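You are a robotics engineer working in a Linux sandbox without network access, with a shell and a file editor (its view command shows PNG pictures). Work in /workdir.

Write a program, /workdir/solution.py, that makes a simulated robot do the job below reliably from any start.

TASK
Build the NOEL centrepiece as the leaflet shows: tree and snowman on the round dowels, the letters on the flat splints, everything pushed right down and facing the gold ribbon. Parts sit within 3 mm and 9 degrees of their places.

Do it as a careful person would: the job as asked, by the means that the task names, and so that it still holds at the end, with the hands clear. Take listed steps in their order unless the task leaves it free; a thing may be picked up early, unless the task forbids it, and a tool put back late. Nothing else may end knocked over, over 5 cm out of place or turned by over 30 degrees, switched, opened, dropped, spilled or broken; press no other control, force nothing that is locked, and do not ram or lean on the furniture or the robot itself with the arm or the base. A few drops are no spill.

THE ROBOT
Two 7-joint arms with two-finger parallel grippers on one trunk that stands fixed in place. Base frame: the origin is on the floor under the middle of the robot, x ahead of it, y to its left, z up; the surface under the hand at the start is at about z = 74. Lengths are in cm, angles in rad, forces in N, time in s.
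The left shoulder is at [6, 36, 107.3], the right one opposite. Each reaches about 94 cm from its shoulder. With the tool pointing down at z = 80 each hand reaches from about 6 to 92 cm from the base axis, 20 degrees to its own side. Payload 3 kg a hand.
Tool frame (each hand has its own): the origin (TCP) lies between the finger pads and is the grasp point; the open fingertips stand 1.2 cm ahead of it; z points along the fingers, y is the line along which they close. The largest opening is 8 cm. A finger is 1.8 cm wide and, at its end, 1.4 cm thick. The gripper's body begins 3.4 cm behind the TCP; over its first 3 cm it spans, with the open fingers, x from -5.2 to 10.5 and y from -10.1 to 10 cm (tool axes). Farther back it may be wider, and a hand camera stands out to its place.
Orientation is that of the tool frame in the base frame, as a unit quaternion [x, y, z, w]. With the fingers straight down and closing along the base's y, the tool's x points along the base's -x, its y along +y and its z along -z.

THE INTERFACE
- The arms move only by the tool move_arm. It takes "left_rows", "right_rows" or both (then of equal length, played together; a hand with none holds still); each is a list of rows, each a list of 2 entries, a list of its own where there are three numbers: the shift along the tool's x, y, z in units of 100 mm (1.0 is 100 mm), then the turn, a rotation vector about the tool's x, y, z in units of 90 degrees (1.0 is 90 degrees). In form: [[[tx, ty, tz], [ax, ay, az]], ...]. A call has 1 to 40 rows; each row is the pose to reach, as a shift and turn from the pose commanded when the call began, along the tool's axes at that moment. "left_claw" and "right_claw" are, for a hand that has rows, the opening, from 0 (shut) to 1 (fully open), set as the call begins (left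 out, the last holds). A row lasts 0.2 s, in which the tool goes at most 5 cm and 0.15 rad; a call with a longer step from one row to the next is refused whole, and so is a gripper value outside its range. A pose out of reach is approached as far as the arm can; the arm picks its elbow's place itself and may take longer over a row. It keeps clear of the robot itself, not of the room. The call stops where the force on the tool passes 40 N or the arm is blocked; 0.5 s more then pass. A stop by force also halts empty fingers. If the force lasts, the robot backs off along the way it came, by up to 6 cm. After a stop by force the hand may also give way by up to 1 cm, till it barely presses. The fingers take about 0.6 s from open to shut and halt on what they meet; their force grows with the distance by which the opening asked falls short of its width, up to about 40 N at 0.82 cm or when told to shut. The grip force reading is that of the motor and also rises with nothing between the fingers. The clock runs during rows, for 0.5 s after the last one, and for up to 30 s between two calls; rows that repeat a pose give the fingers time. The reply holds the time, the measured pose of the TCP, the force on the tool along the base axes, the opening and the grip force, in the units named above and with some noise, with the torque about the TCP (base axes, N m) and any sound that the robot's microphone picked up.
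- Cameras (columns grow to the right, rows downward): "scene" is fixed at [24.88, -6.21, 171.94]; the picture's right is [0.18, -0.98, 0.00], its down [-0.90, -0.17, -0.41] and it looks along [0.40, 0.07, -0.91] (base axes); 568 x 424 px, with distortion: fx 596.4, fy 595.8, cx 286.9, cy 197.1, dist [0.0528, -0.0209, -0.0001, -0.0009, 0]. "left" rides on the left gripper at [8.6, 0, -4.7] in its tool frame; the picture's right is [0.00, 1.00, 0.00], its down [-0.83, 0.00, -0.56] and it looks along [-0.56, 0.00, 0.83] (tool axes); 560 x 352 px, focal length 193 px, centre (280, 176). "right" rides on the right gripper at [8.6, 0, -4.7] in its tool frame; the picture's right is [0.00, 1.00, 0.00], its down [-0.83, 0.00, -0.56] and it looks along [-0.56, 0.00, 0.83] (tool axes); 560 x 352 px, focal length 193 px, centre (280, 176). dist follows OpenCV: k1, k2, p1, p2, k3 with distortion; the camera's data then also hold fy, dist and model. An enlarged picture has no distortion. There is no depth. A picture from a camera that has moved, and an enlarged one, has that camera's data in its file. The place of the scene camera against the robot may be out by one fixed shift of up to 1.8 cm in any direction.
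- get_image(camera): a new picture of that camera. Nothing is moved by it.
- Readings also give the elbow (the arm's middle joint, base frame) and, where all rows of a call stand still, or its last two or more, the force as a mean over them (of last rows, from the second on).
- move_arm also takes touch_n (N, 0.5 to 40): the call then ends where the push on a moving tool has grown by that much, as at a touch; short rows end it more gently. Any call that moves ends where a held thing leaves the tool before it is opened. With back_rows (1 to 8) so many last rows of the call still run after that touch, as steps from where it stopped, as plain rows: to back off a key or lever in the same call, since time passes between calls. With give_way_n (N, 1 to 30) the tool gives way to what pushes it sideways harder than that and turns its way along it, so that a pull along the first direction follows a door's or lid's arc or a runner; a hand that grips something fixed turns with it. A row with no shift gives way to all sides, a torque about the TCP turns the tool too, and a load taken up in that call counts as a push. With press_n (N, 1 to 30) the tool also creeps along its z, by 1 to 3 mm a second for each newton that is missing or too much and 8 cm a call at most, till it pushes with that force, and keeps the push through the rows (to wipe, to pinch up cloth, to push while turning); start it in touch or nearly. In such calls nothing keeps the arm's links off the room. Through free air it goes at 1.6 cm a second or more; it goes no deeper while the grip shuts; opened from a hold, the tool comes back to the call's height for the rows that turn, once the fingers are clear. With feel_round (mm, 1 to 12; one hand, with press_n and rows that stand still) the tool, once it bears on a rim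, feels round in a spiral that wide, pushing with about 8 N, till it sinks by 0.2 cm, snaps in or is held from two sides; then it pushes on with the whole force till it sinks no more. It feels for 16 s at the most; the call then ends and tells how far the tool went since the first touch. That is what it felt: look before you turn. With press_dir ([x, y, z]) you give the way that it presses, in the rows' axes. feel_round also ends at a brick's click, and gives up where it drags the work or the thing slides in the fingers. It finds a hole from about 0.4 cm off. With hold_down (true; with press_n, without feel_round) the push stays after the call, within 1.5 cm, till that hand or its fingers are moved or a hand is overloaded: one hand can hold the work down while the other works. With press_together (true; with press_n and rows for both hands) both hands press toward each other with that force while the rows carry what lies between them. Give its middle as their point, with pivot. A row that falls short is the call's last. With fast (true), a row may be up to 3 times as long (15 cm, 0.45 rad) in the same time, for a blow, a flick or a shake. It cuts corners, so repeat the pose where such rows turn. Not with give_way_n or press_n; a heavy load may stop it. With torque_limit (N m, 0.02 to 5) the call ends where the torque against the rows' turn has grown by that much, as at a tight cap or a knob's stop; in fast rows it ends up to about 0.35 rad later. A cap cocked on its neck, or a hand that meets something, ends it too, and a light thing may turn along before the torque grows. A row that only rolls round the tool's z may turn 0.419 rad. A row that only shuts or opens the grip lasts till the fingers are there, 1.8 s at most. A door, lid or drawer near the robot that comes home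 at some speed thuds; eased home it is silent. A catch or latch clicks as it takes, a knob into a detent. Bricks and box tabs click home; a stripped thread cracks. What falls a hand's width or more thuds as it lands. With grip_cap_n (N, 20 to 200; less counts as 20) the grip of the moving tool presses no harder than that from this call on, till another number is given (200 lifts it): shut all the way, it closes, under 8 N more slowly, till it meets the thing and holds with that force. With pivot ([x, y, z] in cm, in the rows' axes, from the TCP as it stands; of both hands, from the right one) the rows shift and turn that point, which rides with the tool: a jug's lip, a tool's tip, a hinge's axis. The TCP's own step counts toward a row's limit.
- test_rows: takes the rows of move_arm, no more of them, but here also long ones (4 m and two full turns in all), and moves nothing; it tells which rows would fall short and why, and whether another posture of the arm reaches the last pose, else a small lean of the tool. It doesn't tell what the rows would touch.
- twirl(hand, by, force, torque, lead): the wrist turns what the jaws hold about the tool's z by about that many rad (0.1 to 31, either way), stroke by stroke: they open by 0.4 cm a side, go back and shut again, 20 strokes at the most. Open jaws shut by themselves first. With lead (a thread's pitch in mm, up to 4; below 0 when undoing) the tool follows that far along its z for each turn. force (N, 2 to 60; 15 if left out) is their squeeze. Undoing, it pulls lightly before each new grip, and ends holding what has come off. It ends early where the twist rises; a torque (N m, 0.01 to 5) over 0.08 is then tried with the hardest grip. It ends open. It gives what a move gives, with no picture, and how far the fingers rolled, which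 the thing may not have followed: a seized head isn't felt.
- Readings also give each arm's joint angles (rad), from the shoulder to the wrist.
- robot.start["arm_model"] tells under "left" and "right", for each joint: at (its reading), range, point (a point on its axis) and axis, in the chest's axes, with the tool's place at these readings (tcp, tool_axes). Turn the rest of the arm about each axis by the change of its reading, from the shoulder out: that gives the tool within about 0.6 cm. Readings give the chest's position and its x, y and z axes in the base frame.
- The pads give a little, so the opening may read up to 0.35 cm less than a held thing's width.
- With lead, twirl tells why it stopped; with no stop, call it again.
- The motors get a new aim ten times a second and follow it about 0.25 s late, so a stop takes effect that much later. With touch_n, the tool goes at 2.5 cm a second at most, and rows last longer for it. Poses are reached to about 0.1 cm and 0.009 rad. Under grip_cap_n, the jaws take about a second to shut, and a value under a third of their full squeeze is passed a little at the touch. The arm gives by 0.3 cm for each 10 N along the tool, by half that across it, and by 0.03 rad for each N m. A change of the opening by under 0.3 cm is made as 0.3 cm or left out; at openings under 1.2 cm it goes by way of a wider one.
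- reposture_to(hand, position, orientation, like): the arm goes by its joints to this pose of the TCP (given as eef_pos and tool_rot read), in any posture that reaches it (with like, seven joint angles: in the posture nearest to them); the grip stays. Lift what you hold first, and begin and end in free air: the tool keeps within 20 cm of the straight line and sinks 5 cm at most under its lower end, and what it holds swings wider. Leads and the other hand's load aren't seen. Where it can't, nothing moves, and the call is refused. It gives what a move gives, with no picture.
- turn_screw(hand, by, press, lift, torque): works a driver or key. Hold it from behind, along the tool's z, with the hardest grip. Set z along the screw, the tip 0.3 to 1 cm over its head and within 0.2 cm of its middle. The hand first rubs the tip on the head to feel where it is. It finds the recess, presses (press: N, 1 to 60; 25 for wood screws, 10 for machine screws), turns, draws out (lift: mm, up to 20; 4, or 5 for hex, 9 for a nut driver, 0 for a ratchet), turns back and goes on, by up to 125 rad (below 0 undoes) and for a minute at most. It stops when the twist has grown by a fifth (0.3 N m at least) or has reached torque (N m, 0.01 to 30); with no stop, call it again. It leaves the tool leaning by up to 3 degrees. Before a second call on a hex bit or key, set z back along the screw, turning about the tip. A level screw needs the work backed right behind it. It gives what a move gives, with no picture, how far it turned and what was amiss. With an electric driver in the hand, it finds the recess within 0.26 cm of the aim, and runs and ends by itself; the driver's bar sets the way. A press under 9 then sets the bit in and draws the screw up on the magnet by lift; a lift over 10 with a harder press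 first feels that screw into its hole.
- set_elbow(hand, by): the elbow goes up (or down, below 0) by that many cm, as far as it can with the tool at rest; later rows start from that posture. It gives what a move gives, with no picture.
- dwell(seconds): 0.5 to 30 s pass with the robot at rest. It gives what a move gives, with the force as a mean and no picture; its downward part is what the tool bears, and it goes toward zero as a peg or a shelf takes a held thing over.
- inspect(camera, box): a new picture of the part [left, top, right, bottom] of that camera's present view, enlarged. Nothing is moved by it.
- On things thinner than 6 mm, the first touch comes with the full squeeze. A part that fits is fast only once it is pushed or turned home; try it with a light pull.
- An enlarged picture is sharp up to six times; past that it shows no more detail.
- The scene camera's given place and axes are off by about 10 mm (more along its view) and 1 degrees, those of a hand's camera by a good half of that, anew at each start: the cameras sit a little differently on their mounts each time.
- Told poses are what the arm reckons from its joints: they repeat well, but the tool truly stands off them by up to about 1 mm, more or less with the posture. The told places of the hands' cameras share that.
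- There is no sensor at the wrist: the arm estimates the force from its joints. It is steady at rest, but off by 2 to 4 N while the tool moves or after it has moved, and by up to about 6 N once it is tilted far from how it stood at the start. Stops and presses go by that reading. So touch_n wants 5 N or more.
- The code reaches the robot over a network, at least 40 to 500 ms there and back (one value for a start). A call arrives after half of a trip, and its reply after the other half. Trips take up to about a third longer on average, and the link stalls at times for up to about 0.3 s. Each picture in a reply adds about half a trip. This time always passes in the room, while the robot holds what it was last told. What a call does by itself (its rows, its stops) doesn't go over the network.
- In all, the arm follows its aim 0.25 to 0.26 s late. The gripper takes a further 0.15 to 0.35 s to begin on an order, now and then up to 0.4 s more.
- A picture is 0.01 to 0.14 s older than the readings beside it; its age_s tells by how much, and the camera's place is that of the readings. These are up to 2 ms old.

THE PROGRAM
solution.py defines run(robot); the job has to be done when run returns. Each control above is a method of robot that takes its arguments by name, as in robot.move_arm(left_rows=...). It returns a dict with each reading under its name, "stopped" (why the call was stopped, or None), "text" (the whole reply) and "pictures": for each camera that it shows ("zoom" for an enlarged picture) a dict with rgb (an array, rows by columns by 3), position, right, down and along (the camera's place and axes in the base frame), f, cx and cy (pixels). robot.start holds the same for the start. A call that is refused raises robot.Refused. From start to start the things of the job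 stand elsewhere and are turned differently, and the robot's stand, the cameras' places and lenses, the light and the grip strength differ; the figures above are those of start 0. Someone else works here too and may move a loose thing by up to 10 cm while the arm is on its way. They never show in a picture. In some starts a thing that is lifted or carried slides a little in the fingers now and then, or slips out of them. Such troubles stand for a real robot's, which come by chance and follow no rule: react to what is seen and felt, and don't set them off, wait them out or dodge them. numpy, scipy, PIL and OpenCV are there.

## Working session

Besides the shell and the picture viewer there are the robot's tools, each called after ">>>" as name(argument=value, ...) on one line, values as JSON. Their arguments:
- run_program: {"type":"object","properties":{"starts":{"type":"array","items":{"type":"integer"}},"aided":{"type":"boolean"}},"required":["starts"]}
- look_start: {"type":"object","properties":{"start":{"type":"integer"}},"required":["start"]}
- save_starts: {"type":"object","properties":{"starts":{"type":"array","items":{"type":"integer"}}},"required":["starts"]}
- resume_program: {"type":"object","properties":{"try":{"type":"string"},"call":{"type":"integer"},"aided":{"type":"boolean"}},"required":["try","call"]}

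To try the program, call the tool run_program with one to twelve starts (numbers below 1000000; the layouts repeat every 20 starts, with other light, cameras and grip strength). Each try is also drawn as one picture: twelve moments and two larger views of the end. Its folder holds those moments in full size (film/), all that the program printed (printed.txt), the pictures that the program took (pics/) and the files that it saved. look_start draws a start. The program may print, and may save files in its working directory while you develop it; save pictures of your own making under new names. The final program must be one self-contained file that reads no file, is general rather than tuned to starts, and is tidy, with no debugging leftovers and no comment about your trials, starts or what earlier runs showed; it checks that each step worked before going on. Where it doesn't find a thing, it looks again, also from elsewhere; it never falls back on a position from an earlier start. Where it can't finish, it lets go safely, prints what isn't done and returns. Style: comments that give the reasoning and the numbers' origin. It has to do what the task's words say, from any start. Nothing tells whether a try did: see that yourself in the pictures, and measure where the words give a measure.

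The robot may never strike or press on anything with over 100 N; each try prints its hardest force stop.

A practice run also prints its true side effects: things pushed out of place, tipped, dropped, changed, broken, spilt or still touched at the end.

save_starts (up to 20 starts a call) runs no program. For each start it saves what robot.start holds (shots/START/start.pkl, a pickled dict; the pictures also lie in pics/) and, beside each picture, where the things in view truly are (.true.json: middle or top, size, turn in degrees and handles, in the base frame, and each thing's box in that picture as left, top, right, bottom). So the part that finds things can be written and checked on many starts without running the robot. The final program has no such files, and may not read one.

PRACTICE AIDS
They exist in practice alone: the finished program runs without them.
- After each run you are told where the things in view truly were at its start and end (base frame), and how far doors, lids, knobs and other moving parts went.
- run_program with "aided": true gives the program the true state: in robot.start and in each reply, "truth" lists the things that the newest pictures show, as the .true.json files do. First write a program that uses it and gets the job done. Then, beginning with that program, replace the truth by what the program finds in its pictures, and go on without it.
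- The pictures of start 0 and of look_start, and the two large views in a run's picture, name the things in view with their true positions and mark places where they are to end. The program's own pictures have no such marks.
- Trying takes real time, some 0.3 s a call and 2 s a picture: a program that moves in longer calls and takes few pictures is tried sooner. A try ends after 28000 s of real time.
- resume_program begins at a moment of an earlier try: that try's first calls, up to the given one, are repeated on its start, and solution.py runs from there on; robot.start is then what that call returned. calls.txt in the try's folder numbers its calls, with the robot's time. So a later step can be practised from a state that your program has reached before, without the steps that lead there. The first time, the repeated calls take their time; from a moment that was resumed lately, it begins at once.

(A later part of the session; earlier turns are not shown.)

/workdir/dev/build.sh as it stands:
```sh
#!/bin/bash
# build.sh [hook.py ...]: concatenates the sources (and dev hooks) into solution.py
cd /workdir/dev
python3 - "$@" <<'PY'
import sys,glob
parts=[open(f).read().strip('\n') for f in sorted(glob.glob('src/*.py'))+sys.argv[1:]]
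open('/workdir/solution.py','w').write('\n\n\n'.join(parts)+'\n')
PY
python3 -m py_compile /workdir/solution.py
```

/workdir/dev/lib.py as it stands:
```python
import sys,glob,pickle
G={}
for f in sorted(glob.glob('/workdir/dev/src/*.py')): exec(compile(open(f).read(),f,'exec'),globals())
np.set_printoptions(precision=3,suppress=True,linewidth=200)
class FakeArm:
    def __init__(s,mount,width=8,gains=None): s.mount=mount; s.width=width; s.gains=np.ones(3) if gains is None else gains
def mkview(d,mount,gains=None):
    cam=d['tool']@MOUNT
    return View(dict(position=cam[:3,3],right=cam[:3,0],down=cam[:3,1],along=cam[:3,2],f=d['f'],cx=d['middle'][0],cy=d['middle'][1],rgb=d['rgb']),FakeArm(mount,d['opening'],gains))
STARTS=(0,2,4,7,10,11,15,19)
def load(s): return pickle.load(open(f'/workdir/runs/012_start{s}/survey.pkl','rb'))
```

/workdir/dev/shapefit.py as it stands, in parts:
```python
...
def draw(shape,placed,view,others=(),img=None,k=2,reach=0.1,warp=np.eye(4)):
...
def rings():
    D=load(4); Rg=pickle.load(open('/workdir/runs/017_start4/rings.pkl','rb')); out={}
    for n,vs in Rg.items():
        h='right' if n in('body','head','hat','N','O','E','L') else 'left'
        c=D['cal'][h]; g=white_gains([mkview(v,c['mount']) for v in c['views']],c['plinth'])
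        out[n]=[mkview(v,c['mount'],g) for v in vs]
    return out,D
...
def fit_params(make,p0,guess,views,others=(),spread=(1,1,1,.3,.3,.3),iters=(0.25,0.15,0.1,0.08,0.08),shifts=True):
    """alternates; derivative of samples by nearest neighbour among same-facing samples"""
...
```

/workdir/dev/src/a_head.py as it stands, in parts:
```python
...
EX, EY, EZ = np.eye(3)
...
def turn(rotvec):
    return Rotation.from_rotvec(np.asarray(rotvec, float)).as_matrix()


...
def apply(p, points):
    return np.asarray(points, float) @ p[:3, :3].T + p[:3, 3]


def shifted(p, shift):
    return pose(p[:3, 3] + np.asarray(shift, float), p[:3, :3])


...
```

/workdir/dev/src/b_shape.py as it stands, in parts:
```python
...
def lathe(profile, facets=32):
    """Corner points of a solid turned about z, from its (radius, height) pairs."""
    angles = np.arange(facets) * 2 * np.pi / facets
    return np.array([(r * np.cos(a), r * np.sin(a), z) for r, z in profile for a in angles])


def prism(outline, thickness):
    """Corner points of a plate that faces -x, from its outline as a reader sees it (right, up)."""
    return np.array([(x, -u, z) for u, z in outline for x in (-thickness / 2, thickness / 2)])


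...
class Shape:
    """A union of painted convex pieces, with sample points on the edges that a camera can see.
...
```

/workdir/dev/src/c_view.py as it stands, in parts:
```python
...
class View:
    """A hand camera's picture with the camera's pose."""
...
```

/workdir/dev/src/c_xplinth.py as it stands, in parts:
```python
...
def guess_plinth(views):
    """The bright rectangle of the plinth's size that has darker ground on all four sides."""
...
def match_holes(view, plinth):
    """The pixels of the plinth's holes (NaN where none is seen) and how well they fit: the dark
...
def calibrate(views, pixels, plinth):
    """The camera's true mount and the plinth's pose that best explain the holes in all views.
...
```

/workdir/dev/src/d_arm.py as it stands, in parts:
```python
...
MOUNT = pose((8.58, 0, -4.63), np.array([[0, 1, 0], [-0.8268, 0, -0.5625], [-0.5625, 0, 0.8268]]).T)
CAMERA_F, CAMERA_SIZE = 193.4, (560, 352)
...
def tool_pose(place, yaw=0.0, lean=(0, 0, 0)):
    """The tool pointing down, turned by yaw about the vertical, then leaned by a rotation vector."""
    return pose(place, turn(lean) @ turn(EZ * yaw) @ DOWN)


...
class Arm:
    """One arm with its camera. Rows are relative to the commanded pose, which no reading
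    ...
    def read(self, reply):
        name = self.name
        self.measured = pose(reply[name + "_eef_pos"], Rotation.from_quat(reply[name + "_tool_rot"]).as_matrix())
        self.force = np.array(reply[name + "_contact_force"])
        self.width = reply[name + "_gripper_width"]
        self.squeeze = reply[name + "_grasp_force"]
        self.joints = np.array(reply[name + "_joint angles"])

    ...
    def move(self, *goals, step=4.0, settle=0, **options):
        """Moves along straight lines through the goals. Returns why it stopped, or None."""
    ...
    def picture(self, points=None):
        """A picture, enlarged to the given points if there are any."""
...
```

View /tmp/m.png

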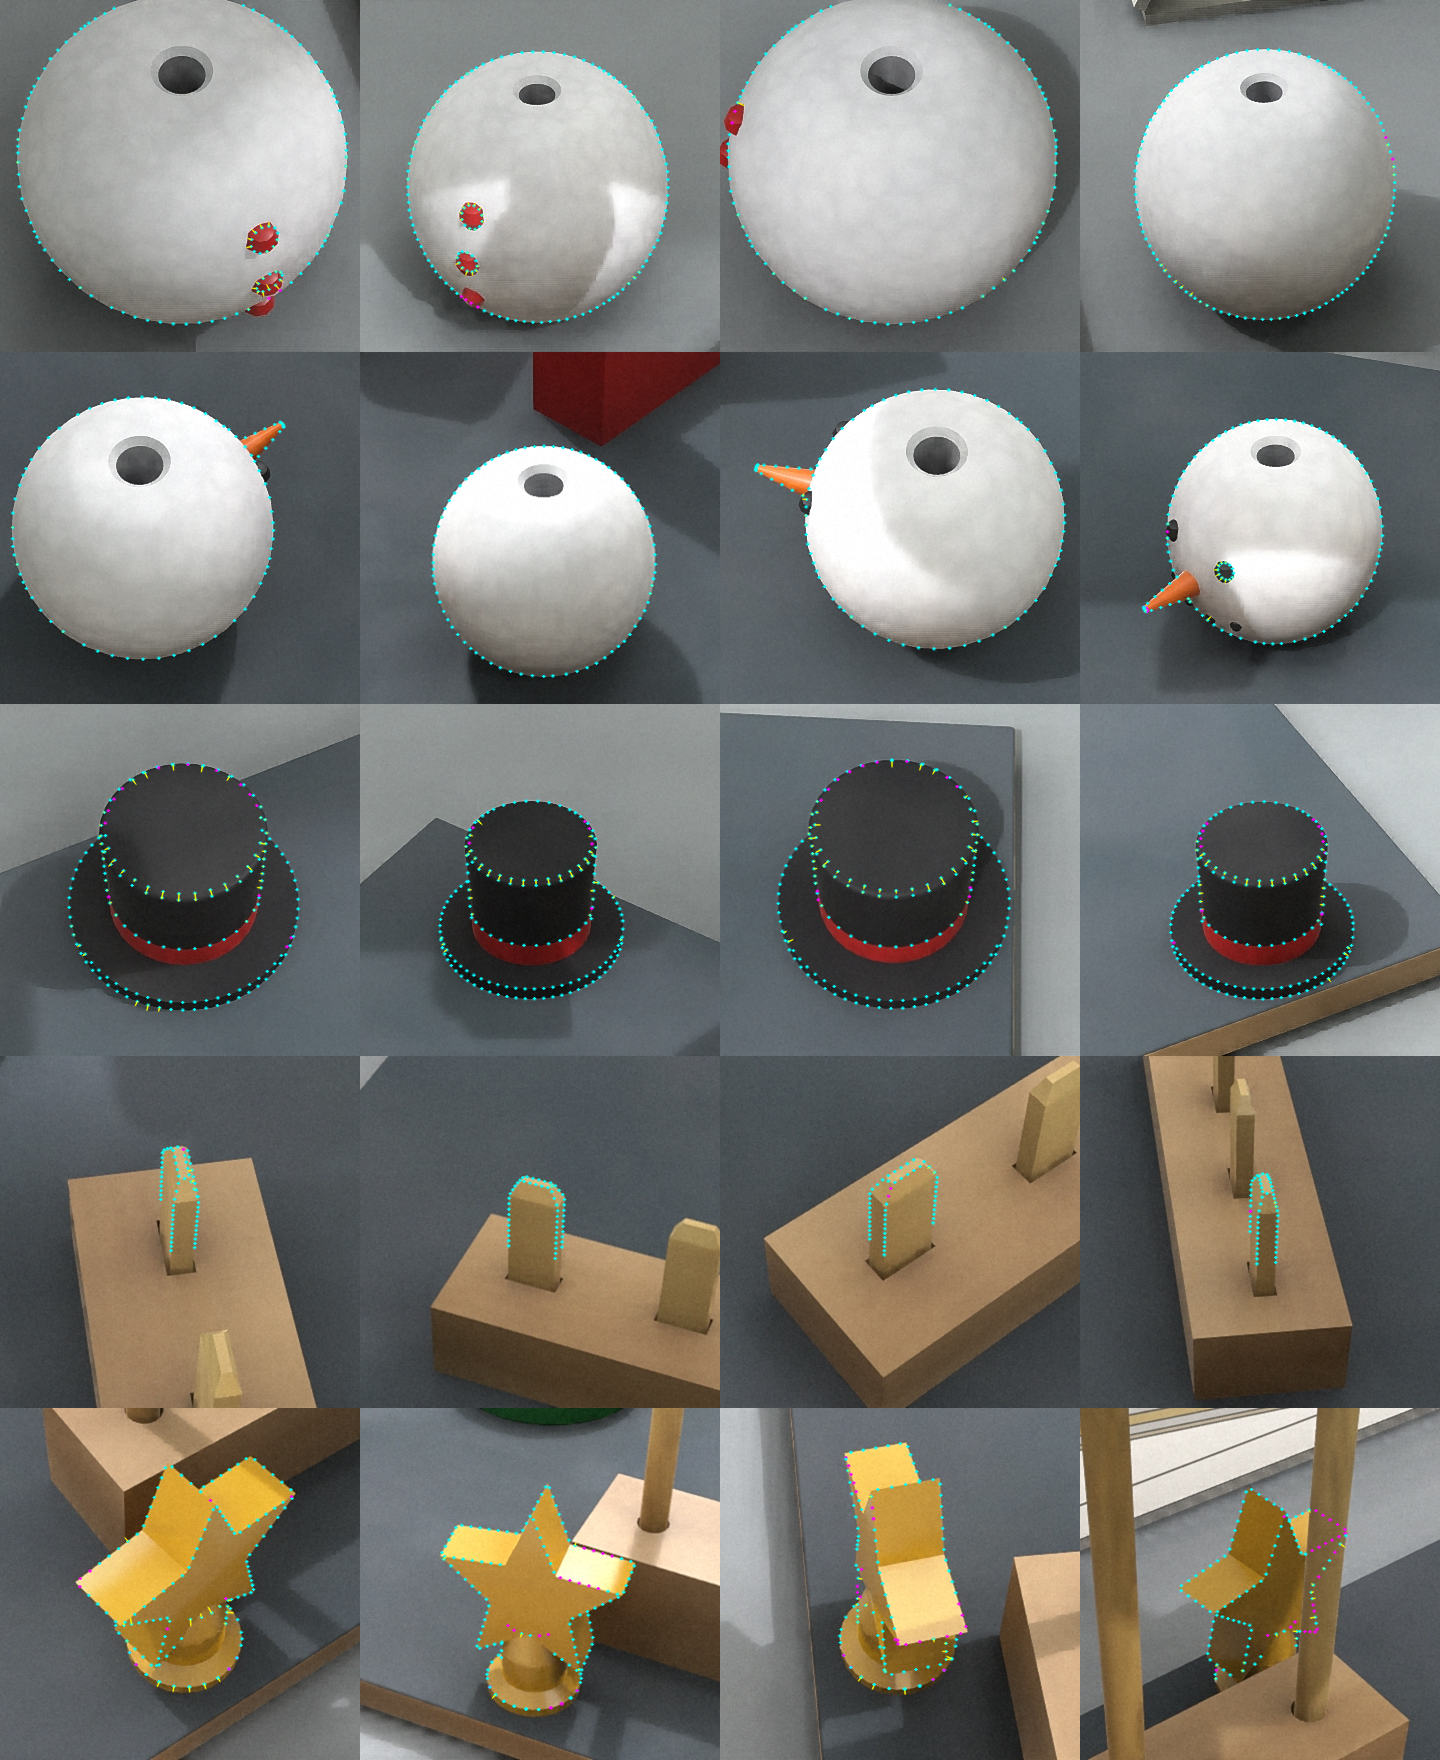

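```bash
cd /workdir
cat > dev/src/b_yparts.py <<'E'
# ---------------------------------------------------------------- the kit
# Sizes are as measured in close pictures of the kit. A part's frame lies in the middle of its foot, on
# its hole or slot, z up; in its place its axes are the plinth's, so its front faces -x.


def bar(left, right, low, high):
    return [(left, low), (right, low), (right, high), (left, high)]


def letter_shape(outlines):
    return Shape([("red", prism(outline, 2.0)) for outline in outlines])


def letter_o():
    corner = [(1.15 + 1.4 * np.cos(a), 1.7 + 1.4 * np.sin(a)) for a in np.radians((0, 30, 60, 90))]
    quarters = list(itertools.product((-1, 1), repeat=2))
    sides = [[(s * u, 3.1 + t * v) for u, v in [*corner, (1.05, 3.1)] for t in (-1, 1)] for s in (-1, 1)]
    ends = [bar(-1.15, 1.15, 0, 1.5), bar(-1.15, 1.15, 4.7, 6.2)]
    fillets = [[(s * u, 3.1 + t * v) for u, v in ((1.05, 1.6), (0.6, 1.6), (1.05, 1.15))] for s, t in quarters]
    return letter_shape(sides + ends + fillets)


def tier_shape(radius, top):
    return Shape([("green", lathe([(radius, 0), (radius, 0.72), (top, 1.93)]))],
                 [("dark", EZ * 1.83, EZ, 0.32), ("dark", EZ * 0.1, -EZ, 0.32)])


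def star_shape():
    tips = [((1.9, 0.85)[k % 2] * np.sin(k * np.pi / 5), 2.6 + (1.9, 0.85)[k % 2] * np.cos(k * np.pi / 5))
            for k in range(10)]
    points = [prism([(0, 2.6), tips[k - 1], tips[k], tips[k + 1]], 1.0) for k in range(0, 10, 2)]
    foot = [lathe([(1.0, 0), (1.0, 0.18), (0.7, 0.35)], 24), lathe([(0.55, 0.2), (0.55, 1.5), (0.3, 2.0)], 24)]
    return Shape([("gold", piece) for piece in points + foot])


def ball_shape(radius, height, beads, extras=()):
    """A ball with its middle at a height, bored through; beads are (paint, bearing, elevation, radius)."""
    angles = np.linspace(-1, 1, 13) * np.arccos(0.45 / radius)
    marks = [("dark", EZ * (height + s * (radius - 0.15)), s * EZ, 0.32) for s in (1, -1)]
    for paint, bearing, elevation, size in beads:
        out = turn(EZ * bearing) @ (-np.cos(elevation), 0, np.sin(elevation))
        marks.append((paint, EZ * height + out * (radius + 0.03), out, size))
    return Shape([("white", lathe([(radius * np.cos(a), height + radius * np.sin(a)) for a in angles], 24)), *extras],
                 marks)


DOWEL = Shape([("wood", lathe([(0.135, 0), (0.3, 0.35), (0.3, 10.55), (0.135, 10.9)], 16))])
SPLINT = Shape([("wood", np.vstack([box((-0.15, -0.4, 0.25), (0.15, 0.4, 2.95)),
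                                    box((-0.063, -0.24, 0), (0.063, 0.24, 3.2))]))], spacing=0.1)
TIERS = [tier_shape(*radii) for radii in ((2.8, 1.7), (2.3, 1.2), (1.8, 0.7), (1.3, 0.6))]
STAR = star_shape()
BODY = ball_shape(2.5, 2.28, [("red", 0, elevation, 0.2) for elevation in (0.45, 0.09, -0.25)])
HEAD = ball_shape(1.95, 1.78, [("black", bearing, 0.29, 0.17) for bearing in (-0.38, 0.38)],
                  [("orange", lathe([(0.27, 1.8), (0.05, 2.92)], 12) @ turn(EY * -np.pi / 2).T + EZ * 1.75)])
HAT = Shape([("black", lathe([(1.7, 0), (1.7, 0.24)])), ("red", lathe([(1.11, 0.24), (1.11, 0.73)])),
             ("black", lathe([(1.1, 0.73), (1.11, 2.1)]))])
# The N's slot is under its left leg, the others' in their middles.
LETTER_N = letter_shape([bar(-0.75, 0.75, 0, 6.2), bar(2.85, 4.35, 0, 6.2),
                         [(-0.75, 6.2), (0.75, 6.2), (4.35, 0), (2.85, 0)]])
LETTER_O = letter_o()
LETTER_E = letter_shape([bar(-2.25, -0.65, 0, 6.2), bar(-0.65, 2.25, 0, 1.5), bar(-0.65, 1.75, 2.4, 3.8),
                         bar(-0.65, 2.25, 4.7, 6.2)])
LETTER_L = letter_shape([bar(-2.2, -0.6, 0, 6.2), bar(-0.6, 2.2, 0, 1.5)])
E
python3 - <<'E'
p='/workdir/dev/src/d_arm.py'
s=open(p).read()
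s+='''
    def panorama(self):
        """The camera's whole view at twice the size, from its four quarters."""
        width, height = CAMERA_SIZE
        quarters = [[self.robot.inspect(camera=self.name, box=[x, y, x + width // 2, y + height // 2])["pictures"]["zoom"]
                     for x in (0, width // 2)] for y in (0, height // 2)]
        whole = np.vstack([np.hstack([quarter["rgb"] for quarter in row]) for row in quarters])
        return View({**quarters[0][0], "rgb": whole}, self)
'''
open(p,'w').write(s)
E
cat > dev/hook_survey.py <<'E'
import pickle
np.set_printoptions(precision=3,suppress=True,linewidth=200)
def viewpoint(target, yaw, back, height):
    tool = tool_pose((0, 0, 0), yaw)
    return shifted(tool, target + turn(EZ*yaw)@(-back,0,height) - tool[:3, :3] @ MOUNT[:3, 3])
def run(robot):
    arms=[]
    arms+=[Arm(robot,'left',arms),Arm(robot,'right',arms)]
    L,R=arms
    D=dict(over=[],cal={},survey={},truth=[],told={})
    def pack(v): return dict(tool=v.tool,f=v.f,middle=v.middle,rgb=v.rgb,opening=v.opening)
    class Spy:
        def __getattr__(s,k):
            f=getattr(robot,k)
            def g(**kw):
                r=f(**kw)
                if 'truth' in r: D['truth']+=r['truth']
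                return r
            return g
    for a in arms: a.robot=Spy()
    views=[]
    for a in arms:
        p=a.aim[:3,3]
        a.move(tool_pose((p[0],p[1],112)),tool_pose((36,24*a.side,112)),settle=1)
    for a in arms:
        views.append(a.picture()); D['over'].append(pack(views[-1]))
    plinth=guess_plinth(views)
    for a,b in ((L,R),(R,L)):
        b.move(tool_pose((36,44*b.side,112)))
        views=[];pix=[]
        box=np.array([[x,y,0] for x in(-6.7,6.7) for y in (-13.3,13.3)])
        for x,yy,h,y,pt in [(-8,9,17,0,0),(0,5,17,1.2,0),(3,0,16,0,0.3),(-1,-9,16,-0.2,0),(-7,0,16,0,-0.35),(0,-5,17,-1.3,0),(2,0,17,-2.9,0)]:
            why=a.move(tool_pose(apply(plinth,(x,yy*a.side,h)),y*a.side,EY*pt),settle=2)
            if why: print(why,a.reply['text'][-200:])
            v=a.picture(apply(plinth,box)); views.append(v); pix.append(match_holes(v,plinth)[0])
        mount,pl,miss=calibrate(views,pix,plinth)
        print(a.name,[int(np.isfinite(p[:,0]).sum()) for p in pix],pl[:3,3],'miss %.3f'%miss)
        D['cal'][a.name]=dict(views=[pack(v) for v in views],pix=pix,mount=mount,plinth=pl)
        a.mount=mount; S=D['survey'][a.name]=[]
        c=apply(pl,(4,23*a.side,-2.8))
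        a.move(shifted(a.aim,(0,0,6)))
        for y in (-3.0,-1.55,0,1.4):
            why=a.move(viewpoint(c,y*a.side,14,30),settle=1)
            if why: print(y,why,a.reply['text'][-200:])
            S.append(pack(a.panorama()))
        a.move(tool_pose((36,44*a.side,112)))
    pickle.dump(D,open('survey.pkl','wb'))
E
dev/build.sh hook_survey.py; time python3 -c "import solution"
```

```text
real	0m0.609s
user	0m0.745s
sys	0m0.040s
```

>>> run_program(starts=[0,1,3,11,14,17], aided=true)

```text
start 0: the program ran to its end; ended at 92 s after 78 calls; force stops 0; side effects: none; picture: runs/018_start0/film.png
truly, at the start (base frame, cm): round bamboo dowel middle [74.1, 23.9, 80.4], turned -90.0 degrees; round bamboo dowel middle [74.3, 20.1, 80.4], turned -90.0 degrees; flat bamboo splint middle [54.3, 26.8, 76.5], turned -90.0 degrees; flat bamboo splint middle [54.3, 24.2, 76.5], turned -90.0 degrees; flat bamboo splint middle [54.3, 21.6, 76.5], turned -90.0 degrees; flat bamboo splint middle [54.3, 19.0, 76.5], turned -90.0 degrees; largest green tree tier middle [65.8, 14.0, 75.9], turned -90.0 degrees; large green tree tier middle [48.1, 20.3, 75.7], turned 165.0 degrees; small green tree tier middle [68.3, 23.6, 75.9], turned 31.0 degrees; smallest green tree tier middle [60.3, 19.5, 75.9], turned -107.0 degrees; gold tree star middle [74.2, 12.0, 77.1], turned -90.0 degrees; snowman body middle [74.2, -21.5, 77.1], turned -90.0 degrees; snowman head middle [67.8, -34.7, 76.6], turned 95.0 degrees; black snowman hat middle [63.3, -42.0, 75.9], turned 147.0 degrees; red letter n middle [60.4, -30.0, 78.0], turned 110.0 degrees; red letter o middle [56.3, -25.4, 78.0], turned -90.0 degrees
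truly, at the end (base frame, cm): round bamboo dowel middle [74.1, 23.9, 80.4], turned -90.0 degrees; round bamboo dowel middle [74.3, 20.1, 80.4], turned -90.0 degrees; flat bamboo splint middle [54.3, 26.8, 76.5], turned -90.0 degrees; flat bamboo splint middle [54.3, 24.2, 76.5], turned -90.0 degrees; flat bamboo splint middle [54.3, 21.6, 76.5], turned -90.0 degrees; flat bamboo splint middle [54.3, 19.0, 76.5], turned -90.0 degrees; largest green tree tier middle [65.8, 14.0, 75.9], turned -90.0 degrees; large green tree tier middle [48.1, 20.3, 75.7], turned 165.0 degrees; small green tree tier middle [68.3, 23.6, 75.9], turned 31.0 degrees; smallest green tree tier middle [60.3, 19.5, 75.9], turned -107.0 degrees; gold tree star middle [74.2, 12.0, 77.1], turned -90.0 degrees; snowman body middle [74.2, -21.5, 77.1], turned -90.0 degrees; snowman head middle [67.8, -34.7, 76.6], turned 95.0 degrees; black snowman hat middle [63.3, -42.0, 75.9], turned 147.0 degrees; red letter n middle [60.4, -30.0, 78.0], turned 110.0 degrees; red letter o middle [56.3, -25.4, 78.0], turned -90.0 degrees
left [6, 5, 6, 6, 6, 5, 6] [60.93  -4.892 77.63 ] miss 0.021
right [6, 5, 6, 6, 6, 5, 6] [60.738 -4.893 77.738] miss 0.022

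start 1: the program ran to its end; ended at 95 s after 78 calls; force stops 0; side effects: none; picture: runs/018_start1/film.png
truly, at the start (base frame, cm): round bamboo dowel middle [54.1, 33.9, 80.4], turned -90.0 degrees; round bamboo dowel middle [54.1, 30.0, 80.4], turned -90.0 degrees; flat bamboo splint middle [34.3, 36.8, 76.5], turned -90.0 degrees; flat bamboo splint middle [34.3, 34.2, 76.5], turned -90.0 degrees; flat bamboo splint middle [34.3, 31.6, 76.5], turned -90.0 degrees; flat bamboo splint middle [34.3, 29.0, 76.5], turned -90.0 degrees; largest green tree tier middle [45.8, 24.0, 75.9], turned -90.0 degrees; large green tree tier middle [32.9, 43.8, 75.7], turned -178.0 degrees; small green tree tier middle [49.5, 40.6, 75.9], turned -52.0 degrees; smallest green tree tier middle [37.8, 23.8, 75.9], turned -90.0 degrees; gold tree star middle [54.2, 22.0, 77.1], turned -90.0 degrees; snowman body middle [53.7, -8.0, 77.1], turned -103.0 degrees; snowman head middle [42.7, -31.6, 76.6], turned -168.0 degrees; black snowman hat middle [30.4, -24.0, 75.9], turned 77.0 degrees; red letter n middle [45.9, -26.3, 78.0], turned 2.0 degrees; red letter o middle [36.3, -15.3, 78.0], turned -90.0 degrees
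truly, at the end (base frame, cm): round bamboo dowel middle [54.1, 33.9, 80.4], turned -90.0 degrees; round bamboo dowel middle [54.1, 30.0, 80.4], turned -90.0 degrees; flat bamboo splint middle [34.3, 36.8, 76.5], turned -90.0 degrees; flat bamboo splint middle [34.3, 34.2, 76.5], turned -90.0 degrees; flat bamboo splint middle [34.3, 29.0, 76.5], turned -90.0 degrees; largest green tree tier middle [45.8, 24.0, 75.9], turned -90.0 degrees; large green tree tier middle [32.9, 43.8, 75.7], turned -178.0 degrees; small green tree tier middle [49.5, 40.6, 75.9], turned -52.0 degrees; smallest green tree tier middle [37.8, 23.8, 75.9], turned -90.0 degrees; gold tree star middle [54.2, 22.0, 77.1], turned -90.0 degrees; snowman body middle [53.7, -8.0, 77.1], turned -103.0 degrees; snowman head middle [42.7, -31.6, 76.6], turned -168.0 degrees; black snowman hat middle [30.4, -24.0, 75.9], turned 77.0 degrees; red letter n middle [45.9, -26.3, 78.0], turned 2.0 degrees; red letter o middle [36.3, -15.3, 78.0], turned -90.0 degrees; red letter e middle [33.8, -32.0, 78.0], turned 1.0 degrees
left [6, 5, 6, 6, 6, 5, 6] [40.923  5.074 77.607] miss 0.020
right [6, 5, 6, 6, 6, 5, 6] [40.823  4.91  77.625] miss 0.017

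start 3: the program ran to its end; ended at 107 s after 78 calls; force stops 0; side effects: none; picture: runs/018_start3/film.png
truly, at the start (base frame, cm): round bamboo dowel middle [74.1, 33.9, 80.4], turned -90.0 degrees; round bamboo dowel middle [74.3, 30.1, 80.4], turned -90.0 degrees; flat bamboo splint middle [54.3, 36.8, 76.5], turned -90.0 degrees; flat bamboo splint middle [54.3, 34.2, 76.5], turned -90.0 degrees; flat bamboo splint middle [54.3, 31.6, 76.5], turned -90.0 degrees; flat bamboo splint middle [54.3, 29.0, 76.5], turned -90.0 degrees; largest green tree tier middle [65.8, 24.0, 75.9], turned -90.0 degrees; large green tree tier middle [77.1, 40.0, 75.9], turned 179.0 degrees; small green tree tier middle [49.9, 31.8, 75.9], turned 159.0 degrees; smallest green tree tier middle [57.5, 25.7, 75.9], turned -25.0 degrees; gold tree star middle [74.2, 22.0, 77.1], turned -90.0 degrees; snowman body middle [75.4, -7.6, 77.1], turned 138.0 degrees; snowman head middle [56.0, -22.4, 76.6], turned 146.0 degrees; black snowman hat middle [70.5, -27.1, 75.9], turned -113.0 degrees; red letter n middle [64.8, -24.3, 78.0], turned -90.0 degrees; red letter o middle [56.3, -15.3, 78.0], turned -90.0 degrees
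truly, at the end (base frame, cm): round bamboo dowel middle [74.1, 33.9, 80.4], turned -90.0 degrees; round bamboo dowel middle [74.3, 30.1, 80.4], turned -90.0 degrees; flat bamboo splint middle [54.3, 36.8, 76.5], turned -90.0 degrees; flat bamboo splint middle [54.3, 34.2, 76.5], turned -90.0 degrees; flat bamboo splint middle [54.3, 31.6, 76.5], turned -90.0 degrees; flat bamboo splint middle [54.3, 29.0, 76.5], turned -90.0 degrees; largest green tree tier middle [65.8, 24.0, 75.9], turned -90.0 degrees; large green tree tier middle [77.1, 40.0, 75.9], turned 179.0 degrees; small green tree tier middle [49.9, 31.8, 75.9], turned 159.0 degrees; smallest green tree tier middle [57.5, 25.7, 75.9], turned -25.0 degrees; gold tree star middle [74.2, 22.0, 77.1], turned -90.0 degrees; snowman body middle [75.4, -7.6, 77.1], turned 138.0 degrees; snowman head middle [56.0, -22.4, 76.6], turned 146.0 degrees; black snowman hat middle [70.5, -27.1, 75.9], turned -113.0 degrees; red letter n middle [64.8, -24.3, 78.0], turned -90.0 degrees; red letter o middle [56.3, -15.3, 78.0], turned -90.0 degrees
left [6, 5, 6, 6, 6, 5, 6] [60.861  4.938 77.536] miss 0.011
right [6, 5, 6, 6, 6, 5, 6] [60.915  5.018 77.721] miss 0.015

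start 11: the program ran to its end; ended at 99 s after 78 calls; force stops 0; side effects: none; picture: runs/018_start11/film.png
truly, at the start (base frame, cm): round bamboo dowel middle [59.1, 28.9, 80.4], turned -90.0 degrees; round bamboo dowel middle [59.3, 25.1, 80.4], turned -90.0 degrees; flat bamboo splint middle [39.3, 24.0, 76.5], turned -90.0 degrees; largest green tree tier middle [50.8, 19.0, 75.9], turned -90.0 degrees; large green tree tier middle [34.9, 16.2, 75.9], turned 63.0 degrees; small green tree tier middle [62.8, 33.5, 75.9], turned -44.0 degrees; smallest green tree tier middle [47.0, 24.6, 75.9], turned 89.0 degrees; gold tree star middle [59.2, 17.0, 77.1], turned -90.0 degrees; snowman body middle [57.9, -12.0, 77.1], turned 65.0 degrees; snowman head middle [59.4, -25.1, 76.6], turned -146.0 degrees; black snowman hat middle [60.7, -31.1, 75.9], turned -90.0 degrees; red letter n middle [49.8, -29.4, 78.0], turned -90.0 degrees; red letter o middle [45.2, -21.0, 78.0], turned -26.0 degrees; red letter e middle [45.7, -29.1, 78.0], turned -98.0 degrees; red letter l middle [52.6, -21.7, 78.0], turned 15.0 degrees; centrepiece leaflet middle [76.7, -7.1, 87.3], turned -95.0 degrees
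truly, at the end (base frame, cm): round bamboo dowel middle [59.1, 28.9, 80.4], turned -90.0 degrees; round bamboo dowel middle [59.3, 25.1, 80.4], turned -90.0 degrees; flat bamboo splint middle [39.3, 24.0, 76.5], turned -90.0 degrees; largest green tree tier middle [50.8, 19.0, 75.9], turned -90.0 degrees; large green tree tier middle [34.9, 16.2, 75.9], turned 63.0 degrees; small green tree tier middle [62.8, 33.5, 75.9], turned -44.0 degrees; smallest green tree tier middle [47.0, 24.6, 75.9], turned 89.0 degrees; gold tree star middle [59.2, 17.0, 77.1], turned -90.0 degrees; snowman body middle [57.9, -12.0, 77.1], turned 65.0 degrees; snowman head middle [59.4, -25.1, 76.6], turned -146.0 degrees; black snowman hat middle [60.7, -31.1, 75.9], turned -90.0 degrees; red letter n middle [49.8, -29.4, 78.0], turned -90.0 degrees; red letter o middle [45.2, -21.0, 78.0], turned -26.0 degrees; red letter e middle [45.7, -29.1, 78.0], turned -98.0 degrees; red letter l middle [52.6, -21.7, 78.0], turned 15.0 degrees
left [6, 5, 6, 6, 6, 4, 6] [45.942  0.    77.624] miss 0.017
right [6, 4, 6, 6, 6, 5, 6] [45.903 -0.112 77.659] miss 0.015

start 14: the program ran to its end; ended at 100 s after 78 calls; force stops 0; side effects: none; picture: runs/018_start14/film.png
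truly, at the start (base frame, cm): round bamboo dowel middle [59.1, 23.9, 80.4], turned -90.0 degrees; round bamboo dowel middle [59.3, 20.1, 80.4], turned -90.0 degrees; flat bamboo splint middle [39.3, 26.8, 76.5], turned -90.0 degrees; flat bamboo splint middle [39.3, 24.2, 76.5], turned -90.0 degrees; flat bamboo splint middle [39.3, 21.6, 76.5], turned -90.0 degrees; flat bamboo splint middle [39.3, 19.0, 76.5], turned -90.0 degrees; largest green tree tier middle [50.8, 14.0, 75.9], turned -90.0 degrees; large green tree tier middle [51.3, 29.8, 75.9], turned -5.0 degrees; small green tree tier middle [34.9, 33.9, 75.6], turned 168.0 degrees; smallest green tree tier middle [43.0, 17.1, 75.9], turned 124.0 degrees; gold tree star middle [59.2, 12.0, 77.1], turned -90.0 degrees; snowman body middle [56.9, -20.4, 77.1], turned 35.0 degrees; snowman head middle [55.5, -30.5, 76.6], turned 100.0 degrees; black snowman hat middle [57.0, -40.7, 75.9], turned 121.0 degrees; red letter n middle [56.6, -35.5, 78.0], turned -6.0 degrees; red letter o middle [40.9, -23.6, 78.0], turned -177.0 degrees
truly, at the end (base frame, cm): round bamboo dowel middle [59.1, 23.9, 80.4], turned -90.0 degrees; round bamboo dowel middle [59.3, 20.1, 80.4], turned -90.0 degrees; flat bamboo splint middle [39.3, 26.8, 76.5], turned -90.0 degrees; flat bamboo splint middle [39.3, 24.2, 76.5], turned -90.0 degrees; flat bamboo splint middle [39.3, 21.6, 76.5], turned -90.0 degrees; flat bamboo splint middle [39.3, 19.0, 76.5], turned -90.0 degrees; largest green tree tier middle [50.8, 14.0, 75.9], turned -90.0 degrees; large green tree tier middle [51.3, 29.8, 75.9], turned -5.0 degrees; small green tree tier middle [34.9, 33.9, 75.6], turned 168.0 degrees; smallest green tree tier middle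 [43.0, 17.1, 75.9], turned 124.0 degrees; gold tree star middle [59.2, 12.0, 77.1], turned -90.0 degrees; snowman body middle [56.9, -20.4, 77.1], turned 35.0 degrees; snowman head middle [55.5, -30.5, 76.6], turned 100.0 degrees; black snowman hat middle [57.0, -40.7, 75.9], turned 121.0 degrees; red letter n middle [56.6, -35.5, 78.0], turned -6.0 degrees; red letter o middle [40.9, -23.6, 78.0], turned -177.0 degrees
left [6, 5, 6, 6, 6, 5, 6] [45.869 -5.003 77.564] miss 0.016
right [6, 5, 6, 6, 6, 5, 6] [45.852 -4.926 77.65 ] miss 0.019

start 17: the program ran to its end; ended at 84 s after 78 calls; force stops 0; side effects: none; picture: runs/018_start17/film.png
truly, at the start (base frame, cm): round bamboo dowel middle [59.1, 28.9, 80.4], turned -90.0 degrees; round bamboo dowel middle [59.1, 25.0, 80.4], turned -90.0 degrees; largest green tree tier middle [50.8, 19.0, 75.9], turned -90.0 degrees; large green tree tier middle [54.2, 26.0, 75.9], turned 86.0 degrees; small green tree tier middle [33.2, 32.3, 75.7], turned -131.0 degrees; smallest green tree tier middle [42.8, 18.8, 75.9], turned -90.0 degrees; gold tree star middle [46.0, 24.7, 77.1], turned -171.0 degrees; snowman body middle [71.9, -30.0, 76.2], turned -129.0 degrees; snowman head middle [58.7, -24.5, 76.6], turned -90.0 degrees; black snowman hat middle [62.6, -36.6, 75.9], turned 79.0 degrees; red letter n middle [46.9, -34.8, 78.0], turned 30.0 degrees; red letter o middle [38.1, -21.7, 78.0], turned -13.0 degrees; red letter e middle [38.8, -30.2, 78.0], turned 20.0 degrees; red letter l middle [48.2, -24.1, 78.0], turned -118.0 degrees; white foam plinth middle [45.8, 0.0, 76.3], turned -90.0 degrees; centrepiece work board middle [48.8, 0.0, 75.6], turned -90.0 degrees
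truly, at the end (base frame, cm): round bamboo dowel middle [59.1, 28.9, 80.4], turned -90.0 degrees; round bamboo dowel middle [59.1, 25.0, 80.4], turned -90.0 degrees; largest green tree tier middle [50.8, 19.0, 75.9], turned -90.0 degrees; large green tree tier middle [54.2, 26.0, 75.9], turned 86.0 degrees; small green tree tier middle [33.2, 32.3, 75.7], turned -131.0 degrees; smallest green tree tier middle [42.8, 18.8, 75.9], turned -90.0 degrees; gold tree star middle [46.0, 24.7, 77.1], turned -171.0 degrees; snowman body middle [71.9, -30.0, 76.2], turned -129.0 degrees; snowman head middle [58.7, -24.5, 76.6], turned -90.0 degrees; black snowman hat middle [62.6, -36.6, 75.9], turned 79.0 degrees; red letter n middle [46.9, -34.8, 78.0], turned 30.0 degrees; red letter o middle [38.1, -21.7, 78.0], turned -13.0 degrees; red letter e middle [38.8, -30.2, 78.0], turned 20.0 degrees; red letter l middle [48.2, -24.1, 78.0], turned -118.0 degrees
left [6, 5, 6, 6, 6, 5, 6] [45.867  0.028 77.547] miss 0.018
right [6, 5, 6, 6, 6, 5, 6] [45.974  0.006 77.706] miss 0.020
```

```bash
cd /workdir
sed -i "s|^def load(s).*|def load(s,r='012'): return pickle.load(open(f'/workdir/runs/{r}_start{s}/survey.pkl','rb'))|" dev/lib.py
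python3 - <<'E'
import sys; sys.path.insert(0,'/workdir/dev')
from lib import *
from PIL import Image
D=load(14,'018')
im=np.vstack([np.hstack([D['survey'][h][k]['rgb'][::-1,::-1] for k in (2,3)]) for h in ('left','right')])
Image.fromarray(im).resize((1680,1056),Image.LANCZOS).save('/tmp/m.png')
for s in (0,1,3,11,14,17):
    D=load(s,'018'); print(s,[ (t['centre'],t['yaw'],t['size']) for t in D['truth'] if 'leaflet' in t['name']][:1])
E
```

```text
0 []
1 []
3 []
11 [([76.7, -7.1, 87.3], -95.0, [42.0, 19.3, 26.5])]
14 []
17 []
```

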